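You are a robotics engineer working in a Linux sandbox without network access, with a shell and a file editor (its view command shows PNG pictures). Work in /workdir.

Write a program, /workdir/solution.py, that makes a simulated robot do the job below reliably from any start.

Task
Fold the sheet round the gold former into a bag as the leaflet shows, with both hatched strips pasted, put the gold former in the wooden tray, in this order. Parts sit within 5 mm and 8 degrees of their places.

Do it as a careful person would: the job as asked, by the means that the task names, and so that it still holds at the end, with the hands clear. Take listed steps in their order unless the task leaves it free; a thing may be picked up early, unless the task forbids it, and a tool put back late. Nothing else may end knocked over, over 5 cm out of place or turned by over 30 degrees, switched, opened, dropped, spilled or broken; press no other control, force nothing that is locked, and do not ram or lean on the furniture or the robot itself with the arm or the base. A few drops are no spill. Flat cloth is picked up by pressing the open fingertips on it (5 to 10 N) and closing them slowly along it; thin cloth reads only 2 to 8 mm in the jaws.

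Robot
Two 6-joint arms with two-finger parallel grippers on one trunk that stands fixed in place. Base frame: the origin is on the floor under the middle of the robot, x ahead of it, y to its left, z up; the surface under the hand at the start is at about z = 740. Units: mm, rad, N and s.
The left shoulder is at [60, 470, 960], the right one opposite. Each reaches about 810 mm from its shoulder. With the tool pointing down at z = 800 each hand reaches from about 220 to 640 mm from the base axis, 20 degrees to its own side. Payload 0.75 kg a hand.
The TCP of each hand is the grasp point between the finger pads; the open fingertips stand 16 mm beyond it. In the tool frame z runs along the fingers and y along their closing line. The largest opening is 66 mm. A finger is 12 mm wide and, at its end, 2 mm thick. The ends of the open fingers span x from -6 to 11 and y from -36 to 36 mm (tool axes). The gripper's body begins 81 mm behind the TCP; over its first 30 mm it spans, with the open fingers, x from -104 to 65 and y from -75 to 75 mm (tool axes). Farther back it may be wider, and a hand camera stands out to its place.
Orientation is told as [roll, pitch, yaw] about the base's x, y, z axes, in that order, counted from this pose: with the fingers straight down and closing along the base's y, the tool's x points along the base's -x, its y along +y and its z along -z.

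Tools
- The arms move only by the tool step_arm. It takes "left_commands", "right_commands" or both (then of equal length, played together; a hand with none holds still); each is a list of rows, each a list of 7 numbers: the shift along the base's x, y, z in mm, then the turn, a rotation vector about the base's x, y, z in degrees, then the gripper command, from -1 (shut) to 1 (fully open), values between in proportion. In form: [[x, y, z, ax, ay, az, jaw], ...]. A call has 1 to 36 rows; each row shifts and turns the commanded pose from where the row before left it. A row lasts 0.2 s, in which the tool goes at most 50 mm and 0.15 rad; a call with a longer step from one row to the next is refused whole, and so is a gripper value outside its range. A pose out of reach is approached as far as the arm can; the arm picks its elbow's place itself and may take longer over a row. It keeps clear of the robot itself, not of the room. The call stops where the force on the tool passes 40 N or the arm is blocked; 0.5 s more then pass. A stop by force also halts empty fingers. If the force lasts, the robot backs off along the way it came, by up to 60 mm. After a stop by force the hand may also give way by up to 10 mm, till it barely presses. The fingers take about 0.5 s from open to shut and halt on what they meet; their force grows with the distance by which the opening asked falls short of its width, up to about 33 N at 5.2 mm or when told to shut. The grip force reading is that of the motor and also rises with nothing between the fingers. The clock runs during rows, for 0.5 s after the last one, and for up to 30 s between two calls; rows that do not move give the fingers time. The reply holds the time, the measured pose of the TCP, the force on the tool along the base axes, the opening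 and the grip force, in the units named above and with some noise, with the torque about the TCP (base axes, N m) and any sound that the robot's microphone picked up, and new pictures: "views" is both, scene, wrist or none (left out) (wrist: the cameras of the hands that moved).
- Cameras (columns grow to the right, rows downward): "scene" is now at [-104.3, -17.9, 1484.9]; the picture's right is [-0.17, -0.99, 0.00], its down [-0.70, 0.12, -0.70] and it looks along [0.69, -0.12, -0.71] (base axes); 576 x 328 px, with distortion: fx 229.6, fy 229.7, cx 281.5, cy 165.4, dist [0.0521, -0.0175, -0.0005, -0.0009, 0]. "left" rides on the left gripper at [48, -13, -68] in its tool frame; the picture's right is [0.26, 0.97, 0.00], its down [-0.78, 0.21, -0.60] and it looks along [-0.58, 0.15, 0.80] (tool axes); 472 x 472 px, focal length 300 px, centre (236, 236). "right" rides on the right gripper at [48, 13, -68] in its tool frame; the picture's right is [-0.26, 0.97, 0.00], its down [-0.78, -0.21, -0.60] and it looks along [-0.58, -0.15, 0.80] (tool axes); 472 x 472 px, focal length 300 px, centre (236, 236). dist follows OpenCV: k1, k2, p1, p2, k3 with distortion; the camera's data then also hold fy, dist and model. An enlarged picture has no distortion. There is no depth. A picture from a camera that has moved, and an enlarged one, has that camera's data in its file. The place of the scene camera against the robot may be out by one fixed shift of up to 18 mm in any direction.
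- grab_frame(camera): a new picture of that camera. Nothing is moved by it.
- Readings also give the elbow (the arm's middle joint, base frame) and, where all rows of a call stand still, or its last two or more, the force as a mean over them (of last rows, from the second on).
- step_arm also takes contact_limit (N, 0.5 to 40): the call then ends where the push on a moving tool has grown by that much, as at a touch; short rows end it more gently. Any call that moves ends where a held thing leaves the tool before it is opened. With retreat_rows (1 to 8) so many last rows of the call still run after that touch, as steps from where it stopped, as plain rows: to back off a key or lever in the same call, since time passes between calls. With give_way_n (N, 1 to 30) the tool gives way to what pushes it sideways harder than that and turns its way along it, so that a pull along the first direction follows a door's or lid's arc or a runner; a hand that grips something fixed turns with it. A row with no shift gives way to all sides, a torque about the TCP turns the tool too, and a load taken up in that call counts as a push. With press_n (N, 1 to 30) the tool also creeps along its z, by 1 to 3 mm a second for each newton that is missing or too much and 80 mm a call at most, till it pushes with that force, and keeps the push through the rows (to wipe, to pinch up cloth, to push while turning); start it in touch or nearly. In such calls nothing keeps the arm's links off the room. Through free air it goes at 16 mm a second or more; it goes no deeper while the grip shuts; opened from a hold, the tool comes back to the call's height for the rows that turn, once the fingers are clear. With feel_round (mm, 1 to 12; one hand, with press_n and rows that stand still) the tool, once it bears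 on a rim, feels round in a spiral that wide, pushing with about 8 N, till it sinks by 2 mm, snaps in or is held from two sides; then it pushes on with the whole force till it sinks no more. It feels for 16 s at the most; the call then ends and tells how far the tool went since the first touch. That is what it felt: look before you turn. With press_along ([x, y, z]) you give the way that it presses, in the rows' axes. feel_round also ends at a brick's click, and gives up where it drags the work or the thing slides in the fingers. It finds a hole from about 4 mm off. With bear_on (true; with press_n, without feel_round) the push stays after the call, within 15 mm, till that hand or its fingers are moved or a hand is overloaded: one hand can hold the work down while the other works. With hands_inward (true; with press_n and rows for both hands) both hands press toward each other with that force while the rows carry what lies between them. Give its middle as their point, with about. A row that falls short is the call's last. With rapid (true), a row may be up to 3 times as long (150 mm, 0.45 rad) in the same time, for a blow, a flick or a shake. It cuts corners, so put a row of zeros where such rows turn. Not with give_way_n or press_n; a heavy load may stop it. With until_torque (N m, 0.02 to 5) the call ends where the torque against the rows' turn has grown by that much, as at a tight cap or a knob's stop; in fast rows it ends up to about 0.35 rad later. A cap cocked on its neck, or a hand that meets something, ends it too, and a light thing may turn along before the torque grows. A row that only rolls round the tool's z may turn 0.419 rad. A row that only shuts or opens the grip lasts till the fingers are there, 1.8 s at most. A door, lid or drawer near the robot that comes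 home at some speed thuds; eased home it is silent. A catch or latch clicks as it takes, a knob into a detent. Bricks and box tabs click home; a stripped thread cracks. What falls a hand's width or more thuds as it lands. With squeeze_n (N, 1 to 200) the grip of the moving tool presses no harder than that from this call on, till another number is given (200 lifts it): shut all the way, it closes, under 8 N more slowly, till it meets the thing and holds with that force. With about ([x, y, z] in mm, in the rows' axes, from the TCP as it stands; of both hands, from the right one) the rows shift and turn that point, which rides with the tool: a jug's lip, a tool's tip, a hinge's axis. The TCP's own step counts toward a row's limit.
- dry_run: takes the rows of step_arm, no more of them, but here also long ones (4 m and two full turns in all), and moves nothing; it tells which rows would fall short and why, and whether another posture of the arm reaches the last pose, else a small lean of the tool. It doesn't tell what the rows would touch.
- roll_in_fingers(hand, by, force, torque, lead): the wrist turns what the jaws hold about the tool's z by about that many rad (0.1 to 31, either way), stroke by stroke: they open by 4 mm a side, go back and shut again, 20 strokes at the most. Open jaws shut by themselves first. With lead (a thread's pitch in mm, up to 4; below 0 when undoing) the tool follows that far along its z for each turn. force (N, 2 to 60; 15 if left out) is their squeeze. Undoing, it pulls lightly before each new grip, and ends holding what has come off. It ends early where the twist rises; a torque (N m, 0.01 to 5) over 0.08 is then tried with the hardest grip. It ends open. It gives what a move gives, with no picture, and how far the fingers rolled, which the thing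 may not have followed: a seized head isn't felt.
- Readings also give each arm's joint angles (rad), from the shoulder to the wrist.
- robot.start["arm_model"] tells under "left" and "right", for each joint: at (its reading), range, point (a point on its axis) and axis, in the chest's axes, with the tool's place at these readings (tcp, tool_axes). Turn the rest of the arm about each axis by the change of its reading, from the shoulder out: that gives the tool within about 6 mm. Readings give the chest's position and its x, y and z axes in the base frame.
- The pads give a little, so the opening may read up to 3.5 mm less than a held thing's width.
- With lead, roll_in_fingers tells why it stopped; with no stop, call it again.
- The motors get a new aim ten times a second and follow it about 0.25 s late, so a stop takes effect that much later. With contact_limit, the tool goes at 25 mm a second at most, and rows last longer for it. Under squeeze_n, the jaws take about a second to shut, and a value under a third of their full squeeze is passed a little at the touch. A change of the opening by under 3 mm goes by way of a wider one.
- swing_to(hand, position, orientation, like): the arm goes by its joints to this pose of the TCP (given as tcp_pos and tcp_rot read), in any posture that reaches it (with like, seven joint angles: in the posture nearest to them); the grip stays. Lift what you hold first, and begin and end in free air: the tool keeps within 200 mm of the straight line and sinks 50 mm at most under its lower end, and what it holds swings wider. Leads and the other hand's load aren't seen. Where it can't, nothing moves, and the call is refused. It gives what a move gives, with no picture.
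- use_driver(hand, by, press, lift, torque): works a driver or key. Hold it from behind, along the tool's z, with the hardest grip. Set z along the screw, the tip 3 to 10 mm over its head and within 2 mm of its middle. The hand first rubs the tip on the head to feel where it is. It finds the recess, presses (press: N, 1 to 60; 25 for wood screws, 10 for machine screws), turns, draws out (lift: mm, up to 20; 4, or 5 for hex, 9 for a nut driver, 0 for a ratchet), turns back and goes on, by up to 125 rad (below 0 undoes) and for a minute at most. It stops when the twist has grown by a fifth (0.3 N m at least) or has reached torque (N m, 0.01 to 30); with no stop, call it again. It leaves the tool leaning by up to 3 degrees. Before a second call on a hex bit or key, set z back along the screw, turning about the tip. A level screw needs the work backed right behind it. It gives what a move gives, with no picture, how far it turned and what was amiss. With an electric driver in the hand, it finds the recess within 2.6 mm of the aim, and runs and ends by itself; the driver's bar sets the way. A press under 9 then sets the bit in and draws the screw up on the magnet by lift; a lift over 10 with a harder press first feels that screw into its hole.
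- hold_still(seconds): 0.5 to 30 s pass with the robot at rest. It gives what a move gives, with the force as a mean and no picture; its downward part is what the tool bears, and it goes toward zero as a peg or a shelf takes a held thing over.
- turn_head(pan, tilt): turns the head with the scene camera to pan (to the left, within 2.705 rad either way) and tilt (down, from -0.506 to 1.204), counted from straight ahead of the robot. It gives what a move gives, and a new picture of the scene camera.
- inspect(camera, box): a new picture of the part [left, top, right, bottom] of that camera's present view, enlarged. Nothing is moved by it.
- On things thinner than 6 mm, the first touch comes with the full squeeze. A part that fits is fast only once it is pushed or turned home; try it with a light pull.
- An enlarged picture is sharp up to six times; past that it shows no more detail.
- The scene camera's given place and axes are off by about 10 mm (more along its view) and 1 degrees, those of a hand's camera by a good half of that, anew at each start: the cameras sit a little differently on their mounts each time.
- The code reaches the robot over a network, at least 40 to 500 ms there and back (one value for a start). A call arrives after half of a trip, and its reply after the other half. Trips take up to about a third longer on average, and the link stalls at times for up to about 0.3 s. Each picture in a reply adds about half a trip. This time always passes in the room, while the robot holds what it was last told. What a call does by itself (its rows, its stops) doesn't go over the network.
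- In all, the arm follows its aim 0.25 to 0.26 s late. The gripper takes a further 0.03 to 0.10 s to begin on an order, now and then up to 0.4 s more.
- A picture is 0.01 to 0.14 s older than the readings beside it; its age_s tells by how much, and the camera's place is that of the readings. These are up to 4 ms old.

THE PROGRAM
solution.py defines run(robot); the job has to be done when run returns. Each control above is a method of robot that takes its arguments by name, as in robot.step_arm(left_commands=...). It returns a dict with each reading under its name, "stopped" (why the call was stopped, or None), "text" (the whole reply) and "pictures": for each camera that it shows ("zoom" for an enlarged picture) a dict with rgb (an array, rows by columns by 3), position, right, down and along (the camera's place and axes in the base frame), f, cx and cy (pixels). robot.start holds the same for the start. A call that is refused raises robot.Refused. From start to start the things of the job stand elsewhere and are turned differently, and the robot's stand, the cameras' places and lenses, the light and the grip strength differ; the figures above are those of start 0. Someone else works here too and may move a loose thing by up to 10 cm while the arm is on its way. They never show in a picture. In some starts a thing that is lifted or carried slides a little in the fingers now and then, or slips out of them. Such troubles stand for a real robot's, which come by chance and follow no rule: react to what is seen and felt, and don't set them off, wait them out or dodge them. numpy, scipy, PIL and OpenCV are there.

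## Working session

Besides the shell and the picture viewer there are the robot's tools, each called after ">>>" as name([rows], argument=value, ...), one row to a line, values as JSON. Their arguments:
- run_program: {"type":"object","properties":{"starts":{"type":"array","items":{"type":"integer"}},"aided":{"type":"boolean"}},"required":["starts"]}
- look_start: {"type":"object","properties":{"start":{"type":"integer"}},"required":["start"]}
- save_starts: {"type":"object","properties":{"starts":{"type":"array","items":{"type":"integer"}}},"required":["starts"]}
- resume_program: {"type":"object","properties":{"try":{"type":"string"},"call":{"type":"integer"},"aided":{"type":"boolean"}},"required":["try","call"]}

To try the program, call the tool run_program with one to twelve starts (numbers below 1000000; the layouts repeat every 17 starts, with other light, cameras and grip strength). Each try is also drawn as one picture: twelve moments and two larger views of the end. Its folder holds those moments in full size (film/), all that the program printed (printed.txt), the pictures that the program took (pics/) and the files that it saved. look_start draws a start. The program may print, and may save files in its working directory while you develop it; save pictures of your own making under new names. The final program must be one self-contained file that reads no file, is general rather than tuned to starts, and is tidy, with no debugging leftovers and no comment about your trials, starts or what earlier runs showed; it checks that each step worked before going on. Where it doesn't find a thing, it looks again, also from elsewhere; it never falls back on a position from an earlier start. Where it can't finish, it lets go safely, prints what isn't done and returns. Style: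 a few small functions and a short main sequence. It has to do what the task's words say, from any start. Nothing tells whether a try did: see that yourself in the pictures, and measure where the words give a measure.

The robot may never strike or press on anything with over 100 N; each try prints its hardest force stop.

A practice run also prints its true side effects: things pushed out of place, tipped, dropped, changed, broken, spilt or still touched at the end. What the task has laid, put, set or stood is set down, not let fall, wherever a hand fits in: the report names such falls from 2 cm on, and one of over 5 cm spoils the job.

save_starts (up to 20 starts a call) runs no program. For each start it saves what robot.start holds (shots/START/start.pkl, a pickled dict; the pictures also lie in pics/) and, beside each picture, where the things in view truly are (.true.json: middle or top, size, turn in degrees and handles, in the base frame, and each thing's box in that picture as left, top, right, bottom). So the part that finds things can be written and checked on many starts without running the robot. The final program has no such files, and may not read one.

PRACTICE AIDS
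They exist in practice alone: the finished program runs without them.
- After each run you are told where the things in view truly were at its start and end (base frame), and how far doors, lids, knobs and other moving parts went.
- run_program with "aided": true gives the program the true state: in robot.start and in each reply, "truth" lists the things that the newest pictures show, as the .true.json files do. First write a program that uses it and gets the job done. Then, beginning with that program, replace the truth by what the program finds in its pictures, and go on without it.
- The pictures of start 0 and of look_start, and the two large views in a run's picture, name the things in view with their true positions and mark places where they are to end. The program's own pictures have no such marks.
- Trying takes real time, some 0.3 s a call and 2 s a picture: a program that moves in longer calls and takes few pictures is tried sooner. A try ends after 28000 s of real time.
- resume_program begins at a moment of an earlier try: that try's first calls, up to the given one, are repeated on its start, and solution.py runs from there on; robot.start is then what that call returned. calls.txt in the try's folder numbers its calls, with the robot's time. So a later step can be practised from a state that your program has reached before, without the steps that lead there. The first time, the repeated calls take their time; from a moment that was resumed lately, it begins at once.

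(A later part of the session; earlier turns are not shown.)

```bash
cd /workdir
cat lay.py; python lay.py; ls pics
```

```text
import json,glob,pickle
for f in ('base','arm','vision','dbg'): exec(open(f'src/{f}.py').read())
def layout(s):
    th={}
    for f in glob.glob(f'shots/{s}/pics/*.true.json'):
        for x in json.load(open(f))['things']: th[x['name']]=x
    return {'truth':list(th.values())}
if __name__=='__main__':
    ims=[]
    for s in range(17):
        r=layout(s); t=tdict(r); st=true_flat(r)
        print(s,np.round(st[:2]),round(np.degrees(st[2])),'bottle',t['paste bottle']['centre'][:2] if 'paste bottle' in t else None,'tray',t['wooden tray']['centre'][:2],t['wooden tray']['yaw']+90,[t[k]['now'] for k in ('left side','left back','right side','right back','bottom') if k in t], 'former',(rz(-st[2])@(np.array(t['gold former']['centre'])-[*st[:2],0])).round()[:2],t['gold former']['yaw']-t['sheet']['yaw'] if 'sheet' in t else None)
        im=np.full((200,380,3),255,np.uint8); px=lambda p:np.round(np.c_[(650-p[:,1])/3,(750-p[:,0])/3]).astype(np.int32)
        c=WORK.corners(st)
        for f in WORK.faces(c): cv2.polylines(im,[px(f)],True,(90,90,90))
        cv2.polylines(im,[px(c[56:60])],True,(0,0,255))
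        cv2.polylines(im,[cv2.convexHull(px(TRAY.corners([*t['wooden tray']['centre'][:2],np.radians(t['wooden tray']['yaw']+90)])))],True,(200,100,0))
        if 'paste bottle' in t: cv2.circle(im,tuple(px(np.array([t['paste bottle']['centre']]))[0].tolist()),13,(255,0,0))
        cv2.line(im,(0,192),(380,192),(0,0,0)); cv2.line(im,(217,185),(217,199),(0,0,0)); cv2.putText(im,str(s),(5,20),0,.6,(0,0,0)); ims.append(im)
    sheet(ims,4,'pics/m1.png')
0 [352. 237.] 2 bottle [430.0, 430.0] tray [466.0, -188.0] -10.0 [11.4, 6.4, 11.4, 6.4, 19.9] former [34. -0.] 0.0
1 [397. 165.] 27 bottle [430.0, 430.0] tray [438.0, -116.0] 22.0 [11.4, 6.4, 11.4, 6.4, 19.9] former [34. -0.] 0.0
2 [441. 115.] -141 bottle [480.0, 330.0] tray [557.0, -287.0] -13.0 [11.4, 6.4, 11.4, 6.4, 19.9] former [34.  0.] 0.0
3 [461. 129.] -128 bottle [480.0, 330.0] tray [426.0, -216.0] 3.0 [11.4, 6.4, 11.4, 6.4, 19.9] former [34. -0.] 0.0
4 [348. 166.] -4 bottle [430.0, 430.0] tray [399.0, -83.0] -5.0 [11.4, 6.4, 11.4, 6.4, 19.9] former [34. -0.] 0.0
5 [410.  79.] 70 bottle [380.0, 430.0] tray [384.0, -198.0] 18.0 [11.4, 6.4, 11.4, 6.4, 19.9] former [34. -0.] 0.0
6 [387. 248.] -59 bottle [330.0, 480.0] tray [366.0, -133.0] 4.0 [11.4, 6.4, 11.4, 6.4, 19.9] former [34.  0.] 0.0
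7 [419. 119.] -57 bottle [480.0, 430.0] tray [532.0, -175.0] 0.0 [11.4, 6.4, 11.4, 6.4, 19.9] former [34.  0.] 0.0
8 [408. 120.] -163 bottle [380.0, 430.0] tray [405.0, -125.0] 4.0 [11.4, 6.4, 11.4, 6.4, 19.9] former [34. -0.] 0.0
9 [359.   3.] -164 bottle [380.0, 330.0] tray [470.0, -242.0] -6.0 [11.4, 6.4, 11.4, 6.4, 19.9] former [33.  0.] 0.0
10 [481.  98.] -145 bottle [480.0, 380.0] tray [450.0, -181.0] 3.0 [11.4, 6.4, 11.4, 6.4, 19.9] former [34. -1.] 0.0
11 [330. 203.] -7 bottle [380.0, 430.0] tray [395.0, -82.0] 18.0 [11.4, 6.4, 11.4, 6.4, 19.9] former [34.  0.] 0.0
12 [371. 152.] -125 bottle [430.0, 380.0] tray [521.0, -204.0] -1.0 [11.4, 6.4, 11.4, 6.4, 19.9] former [33.  0.] 0.0
13 [439. 254.] -151 bottle [380.0, 530.0] tray [399.0, -35.0] -8.0 [11.4, 6.4, 11.4, 6.4, 19.9] former [34.  0.] 0.0
14 [437. 225.] 168 bottle [380.0, 480.0] tray [435.0, -137.0] 16.0 [11.4, 6.4, 11.4, 6.4, 19.9] former [34. -0.] 0.0
15 [380.  83.] 63 bottle [430.0, 380.0] tray [490.0, -237.0] 11.0 [11.4, 6.4, 11.4, 6.4, 19.9] former [33.  0.] 0.0
16 [377. 256.] 89 bottle [380.0, 480.0] tray [358.0, -157.0] 27.0 [11.4, 6.4, 11.4, 6.4, 19.9] former [34.  0.] 0.0
m1.png
```

```bash
cd /workdir && ls && wc -l src/*.py exp/*.py
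```

```text
cal1.py
cal2.py
cal3.py
calfit.pkl
exp
fr.py
geo.py
geo2.py
lay.py
mk.sh
mont.py
off.py
pics
runs
shots
show.py
solution.py
src
start0
t.py
  204 src/arm.py
   83 src/base.py
  167 src/bench.py
  137 src/bottle.py
   56 src/dbg.py
   70 src/explib.py
   67 src/room.py
  130 src/survey.py
  315 src/vision.py
   17 exp/e1.py
   24 exp/e10.py
   19 exp/e2.py
   16 exp/e3.py
   37 exp/e4.py
   20 exp/e5.py
   24 exp/e6.py
   24 exp/e7.py
   23 exp/e8.py
   67 exp/e9.py
   19 exp/r.py
 1519 total
```

```bash
cd /workdir && cat src/base.py src/arm.py
```

```text
from functools import partial

import cv2
import numpy as np
from scipy.spatial.distance import cdist
from scipy.spatial.transform import Rotation

TABLE = 740.0
SHOULDER = {'left': np.array([60.0, 470.0, 960.0]), 'right': np.array([60.0, -470.0, 960.0])}
SENSE = {'left': -1.0, 'right': 1.0}
UPPER, UPPER_BEND, FORE, HAND = 305.9, 0.196, 300.0, 200.0
LIMITS = np.array([[-3.054, 3.054], [-1.815, 1.221], [0.035, 3.106], [-3.054, 3.054], [-1.832, 2.199], [-3.054, 3.054]])
DOWN = np.diag([-1.0, 1.0, -1.0])
FLANGE = np.array([[0.0, 0, 1], [0, 1, 0], [-1, 0, 0]])
Z = np.array([0.0, 0.0, 1.0])


def rot(v):
    return Rotation.from_rotvec(v).as_matrix()


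def rotvec(m):
    return Rotation.from_matrix(m).as_rotvec()


def rx(a):
    c, s = np.cos(a), np.sin(a)
    return np.array([[1, 0, 0], [0, c, -s], [0, s, c]])


def ry(a):
    c, s = np.cos(a), np.sin(a)
    return np.array([[c, 0, s], [0, 1, 0], [-s, 0, c]])


def rz(a):
    c, s = np.cos(a), np.sin(a)
    return np.array([[c, -s, 0], [s, c, 0], [0, 0, 1]])


def unit(v):
    v = np.asarray(v, float)
    return v / np.linalg.norm(v)


def wrap(a):
    return (a + np.pi) % (2 * np.pi) - np.pi


def forward(side, q):
    s = SENSE[side]
    r = rz(s * q[0])
    elbow = SHOULDER[side] + r @ ry(q[1] + UPPER_BEND) @ [0, 0, UPPER]
    r = r @ ry(q[1] + q[2] - np.pi / 2)
    wrist = elbow + r[:, 0] * FORE
    r = r @ rx(s * q[3]) @ ry(q[4]) @ rx(s * q[5]) @ FLANGE
    return wrist + HAND * r[:, 2], r


def inverse(side, p, r, bend=1.0):
    """Joint angles for a tool pose, with the wrist bent one way (1) or the other (-1); None if it is too far."""
    s = SENSE[side]
    w = p - HAND * r[:, 2] - SHOULDER[side]
    d = np.linalg.norm(w)
    if d > UPPER + FORE - 1:
        return None
    az = np.arctan2(w[1], w[0])
    rise = np.arcsin(w[2] / d)
    lean = np.pi / 2 - rise - np.arccos((UPPER ** 2 + d * d - FORE ** 2) / (2 * UPPER * d))
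    dip = np.arccos((FORE ** 2 + d * d - UPPER ** 2) / (2 * FORE * d)) - rise
    m = (rz(az) @ ry(dip)).T @ r @ FLANGE.T
    return np.array([s * az, lean - UPPER_BEND, dip + np.pi / 2 - lean + UPPER_BEND,
                     s * np.arctan2(bend * m[1, 0], -bend * m[2, 0]), bend * np.arccos(np.clip(m[0, 0], -1, 1)),
                     s * np.arctan2(bend * m[0, 1], bend * m[0, 2])])


def read_pose(reply, side):
    return (np.array(reply[side + '_tcp_pos'], float),
            Rotation.from_euler('xyz', reply[side + '_tcp_rot']).as_matrix() @ DOWN)


def read_joints(reply, side):
    return np.delete(np.array(reply[side + '_joint angles'], float), 2)


# ---------------------------------------------------------------- the arms

TCP, TIP = np.zeros(3), np.array([0.0, 0.0, 16.0])
SAG = np.array([0, 3.4, 2.0, 11, 4, 0]) * 1e-3
FRICTION = np.array([3.0, 10.0, 7.5, 3.0, 4.2, 4.2]) * 1e-3
LOAD_FRICTION = np.array([0, 1.45, 0, 0, 0, 0]) * 1e-3
SOFTNESS = np.array([4, 3.85, 4, 11, 12, 40]) * 1e-3


class Trouble(Exception):
    """A step that could not be done."""


def joint_axes(side, q):
    s, shoulder = SENSE[side], SHOULDER[side]
    r = rz(s * q[0])
    across = r[:, 1]
    elbow = shoulder + r @ ry(q[1] + UPPER_BEND) @ [0, 0, UPPER]
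    r = r @ ry(q[1] + q[2] - np.pi / 2) @ rx(s * q[3])
    wrist, along = elbow + r[:, 0] * FORE, r @ ry(q[4])[:, 0]
    return (np.array([shoulder, shoulder, elbow, wrist, wrist, wrist + HAND * along]),
            np.array([s * Z, across, across, s * r[:, 0], r[:, 1], s * along]))


def gravity(side, q):
    """The torque (N m) that the arm's own weight puts on each joint."""
    at, axes = joint_axes(side, q)
    torque = np.zeros(6)
    for joint, mass, share in ((1, 0.79, 0.7), (2, 0.73, 0.63), (4, 0.72, 0.48)):
        middle = at[joint] + share * (at[joint + 1] - at[joint])
        lever = middle - at[:joint + 1]
        torque[:joint + 1] += mass * 9.81e-3 * (lever[:, 0] * axes[:joint + 1, 1] - lever[:, 1] * axes[:joint + 1, 0])
    return torque


def leeway(q):
    """How far (rad) a posture is from the joints' ends, from a straight elbow and from a straight wrist."""
    return min((q - LIMITS[:, 0]).min(), (LIMITS[:, 1] - q).min(), q[2] - 0.36, abs(q[4]) - 0.14) - 0.03


def swing(*postures):
    """Joint path through postures, straight in the joints."""
    path = []
    for q0, q1 in zip(postures, postures[1:]):
        n = int(np.ceil(max(np.linalg.norm((q1 - q0) * [20, 20, 14, 9, 9, 8]), 1)))
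        path += [q0 + (q1 - q0) * k / n for k in range(1, n + 1)]
    return path


class Arm:
    """One arm: maps true tool poses to joint readings, and leads the command by the joints' sag and friction."""

    def __init__(self, side, reply):
        self.side = side
        self.errors = np.zeros(13)  # joint zero errors, flex under load, turn and shift of the camera on its mount
        self.sent = read_pose(reply, side)
        self.read(reply)
        self.aim = self.q
        self.jaw = self.width
        self.push = np.zeros(3)  # the force (N) that the fingertips are to put on what they touch
        view, (p, r) = View(reply['pictures'][side]), self.sent
        self.mount = (view.pos - p) @ r, r.T @ view.axes
        self.sense = np.zeros(6)  # the way that each joint last went
        self.lag = np.zeros(12)  # bias and extra friction of the joints, learned as the arm moves
        self.doubt = np.diag(np.r_[[0.003] * 6, 0.25 * FRICTION] ** 2)

    def read(self, reply):
        joints = read_joints(reply, self.side)
        q = inverse(self.side, *read_pose(reply, self.side), np.copysign(1, joints[4]))
        self.q = q if q is not None and np.abs(q - joints).max() < 0.05 else joints
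        self.width = reply[self.side + '_width']
        self.force = np.array(reply[self.side + '_wrist_force'], float)

    def slip(self, q, errors):
        return errors[:6] + errors[6] * gravity(self.side, q)

    def pose(self, q=None, point=TIP, errors=None):
        q = self.q if q is None else q
        p, r = forward(self.side, q + self.slip(q, self.errors if errors is None else errors))
        return p + r @ point, r

    def camera(self, q, errors):
        """Place and axes of the hand camera; without joint readings, in the tool's axes."""
        p, r = (TCP, np.eye(3)) if q is None else self.pose(q, TCP, errors)
        return p + r @ (self.mount[0] + errors[10:]), r @ rot(errors[7:10]) @ self.mount[1]

    def bearing(self, place):
        d = place[:2] - SHOULDER[self.side][:2]
        return np.degrees(np.arctan2(d[1], d[0]))

    def solve(self, p, r, point=TIP, bend=None):
        """Joint readings that truly put this point of the tool at p, or None."""
        q = inverse(self.side, p - r @ point, r, bend or np.sign(self.aim[4]))
        if q is None:
            return None
        q = wrap(q - self.slip(q, self.errors))
        return q if leeway(q) > 0 else None

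    def line(self, *poses, point=TIP, step=8.0, turn=0.09):
        """Joint path through (place, orientation) pairs on straight lines."""
        path, (p0, r0) = [], self.pose(self.aim, point)
        for p1, r1 in poses:
            spin = rotvec(r1 @ r0.T)
            n = int(np.ceil(max(np.linalg.norm(p1 - p0) / step, np.linalg.norm(spin) / turn, 1)))
            path += [self.solve(p0 + (p1 - p0) * k / n, rot(spin * k / n) @ r0, point) for k in range(1, n + 1)]
            p0, r0 = p1, r1
        if any(q is None for q in path) or np.abs(np.diff([self.aim] + path, axis=0)).max() > 1.0:
            raise Trouble(f'the {self.side} arm does not reach {np.round(p0)}')
        return path

    def rows(self, path, ease):
        """Rows that lead each joint by its friction. With ease the lead is dropped at the end, so nothing creeps on."""
        rows, held, sense = [], self.aim.copy(), np.zeros(6)
        for q in path + path[-1:] * 2:
            going = np.abs(q - held) > 0.12 * FRICTION
            sense[going], held[going] = np.sign(q - held)[going], q[going]
            rows += self.rows_to(q, sense)
        self.aim, self.sense = path[-1], sense
        return rows + (self.rows_to(self.aim, 0) if ease else [])

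    def rows_to(self, q, sense):
        load, (at, axes) = gravity(self.side, q), joint_axes(self.side, q)
        lead = sense * (FRICTION + LOAD_FRICTION * np.abs(load) + self.lag[6:]) - SAG * load - self.lag[:6]
        p, r = forward(self.side, q + lead + SOFTNESS * (np.cross(axes, at[5] - at) @ self.push) / 1000)
        shift, spin = p - self.sent[0], rotvec(r @ self.sent[1].T)
        n = int(max(np.linalg.norm(shift) / 49, np.linalg.norm(spin) / 0.147)) + 1
        self.sent = p, r
        return [[*(shift / n).tolist(), *np.degrees(spin / n).tolist(), self.jaw_command()]] * n

    def jaw_command(self):
        return float(np.clip(self.jaw / 33 - 1, -1, 1))

    def learn(self, before):
        """Kalman update of the lag model from where a free move came to rest."""
        travel = np.abs(self.q - before)
        moved = (self.sense != 0) & (travel > 0.003)
        h = np.hstack([np.eye(6), -np.diag(self.sense)])[moved]
        fresh = 0.35 + min(1.0, 2 * travel.max())
        self.doubt += np.diag((fresh * np.r_[[0.0015] * 6, 0.05 * FRICTION]) ** 2)
        gain = self.doubt @ h.T @ np.linalg.inv(h @ self.doubt @ h.T + 0.001 ** 2 * np.eye(len(h)))
        self.lag += gain @ np.clip(self.q - self.aim, -0.01, 0.01)[moved]
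        self.lag = np.clip(self.lag, np.r_[[-0.015] * 6, -0.5 * FRICTION], np.r_[[0.015] * 6, FRICTION])
        self.doubt -= gain @ h @ self.doubt


class Rig:
    """Both arms and the calls that move them."""

    def __init__(self, robot):
        self.robot = robot
        self.left, self.right = Arm('left', robot.start), Arm('right', robot.start)

    def set_posture(self, arm, q):
        """Lets the robot take a posture by its joints; the commanded pose is then known exactly."""
        p, r = forward(arm.side, q)
        arm.read(self.robot.swing_to(hand=arm.side, position=p.tolist(), like=np.insert(q, 2, 0).tolist(),
                                     orientation=Rotation.from_matrix(r @ DOWN).as_euler('xyz').tolist()))
        arm.sent, arm.aim = (p, r), arm.q

    def play(self, paths, free=True, ease=True, **options):
        """Runs joint paths, given by arm, together. free says that they end touching nothing."""
        before = {arm: arm.q for arm in paths}
        rows = {arm: arm.rows(path, ease) for arm, path in paths.items()}
        count = max(map(len, rows.values()))
        for r in rows.values():
            r += [[0.0] * 6 + r[-1][6:]] * (count - len(r))
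        for part in np.array_split(np.arange(count), (count + 35) // 36):
            commands = {arm.side + '_commands': [r[k] for k in part] for arm, r in rows.items()}
            reply = self.robot.step_arm(**commands, **options)
            self.left.read(reply)
            self.right.read(reply)
            if reply['stopped']:
                for arm in paths:
                    arm.sent, arm.aim = read_pose(reply, arm.side), arm.q
                raise Trouble(reply['stopped'])
        for arm in paths:
            if np.abs(arm.q - arm.aim).max() > 0.2:
                self.set_posture(arm, arm.q)
                raise Trouble(f'the {arm.side} arm left its path')
            if free:
                arm.learn(before[arm])
                arm.aim = arm.q
        return reply

    def move(self, arm, *poses, point=TIP, step=8.0, turn=0.09, within=None, **options):
        """Moves on straight lines; with within, corrects the end until the point is that near (mm)."""
        reply = self.play({arm: arm.line(*poses, point=point, step=step, turn=turn)}, **options)
        for _ in range(2 if within else 0):
            if np.linalg.norm(arm.pose(point=point)[0] - poses[-1][0]) > within:
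                reply = self.play({arm: arm.line(poses[-1], point=point)}, **options)
        return reply

    def grip(self, arm, opening, **options):
        arm.jaw = opening
        arm.read(self.robot.step_arm(**{arm.side + '_commands': [[0.0] * 6 + [arm.jaw_command()]] * 5}, **options))
        return arm.width


def hand(heading, tilt, roll=0.0):
    """Tool orientation (degrees): the fingers lean from straight down toward heading, rolled about their own axis."""
    heading, tilt, roll = np.radians([heading, tilt, roll])
    return rz(heading) @ ry(-tilt) @ rz(roll) @ DOWN
```

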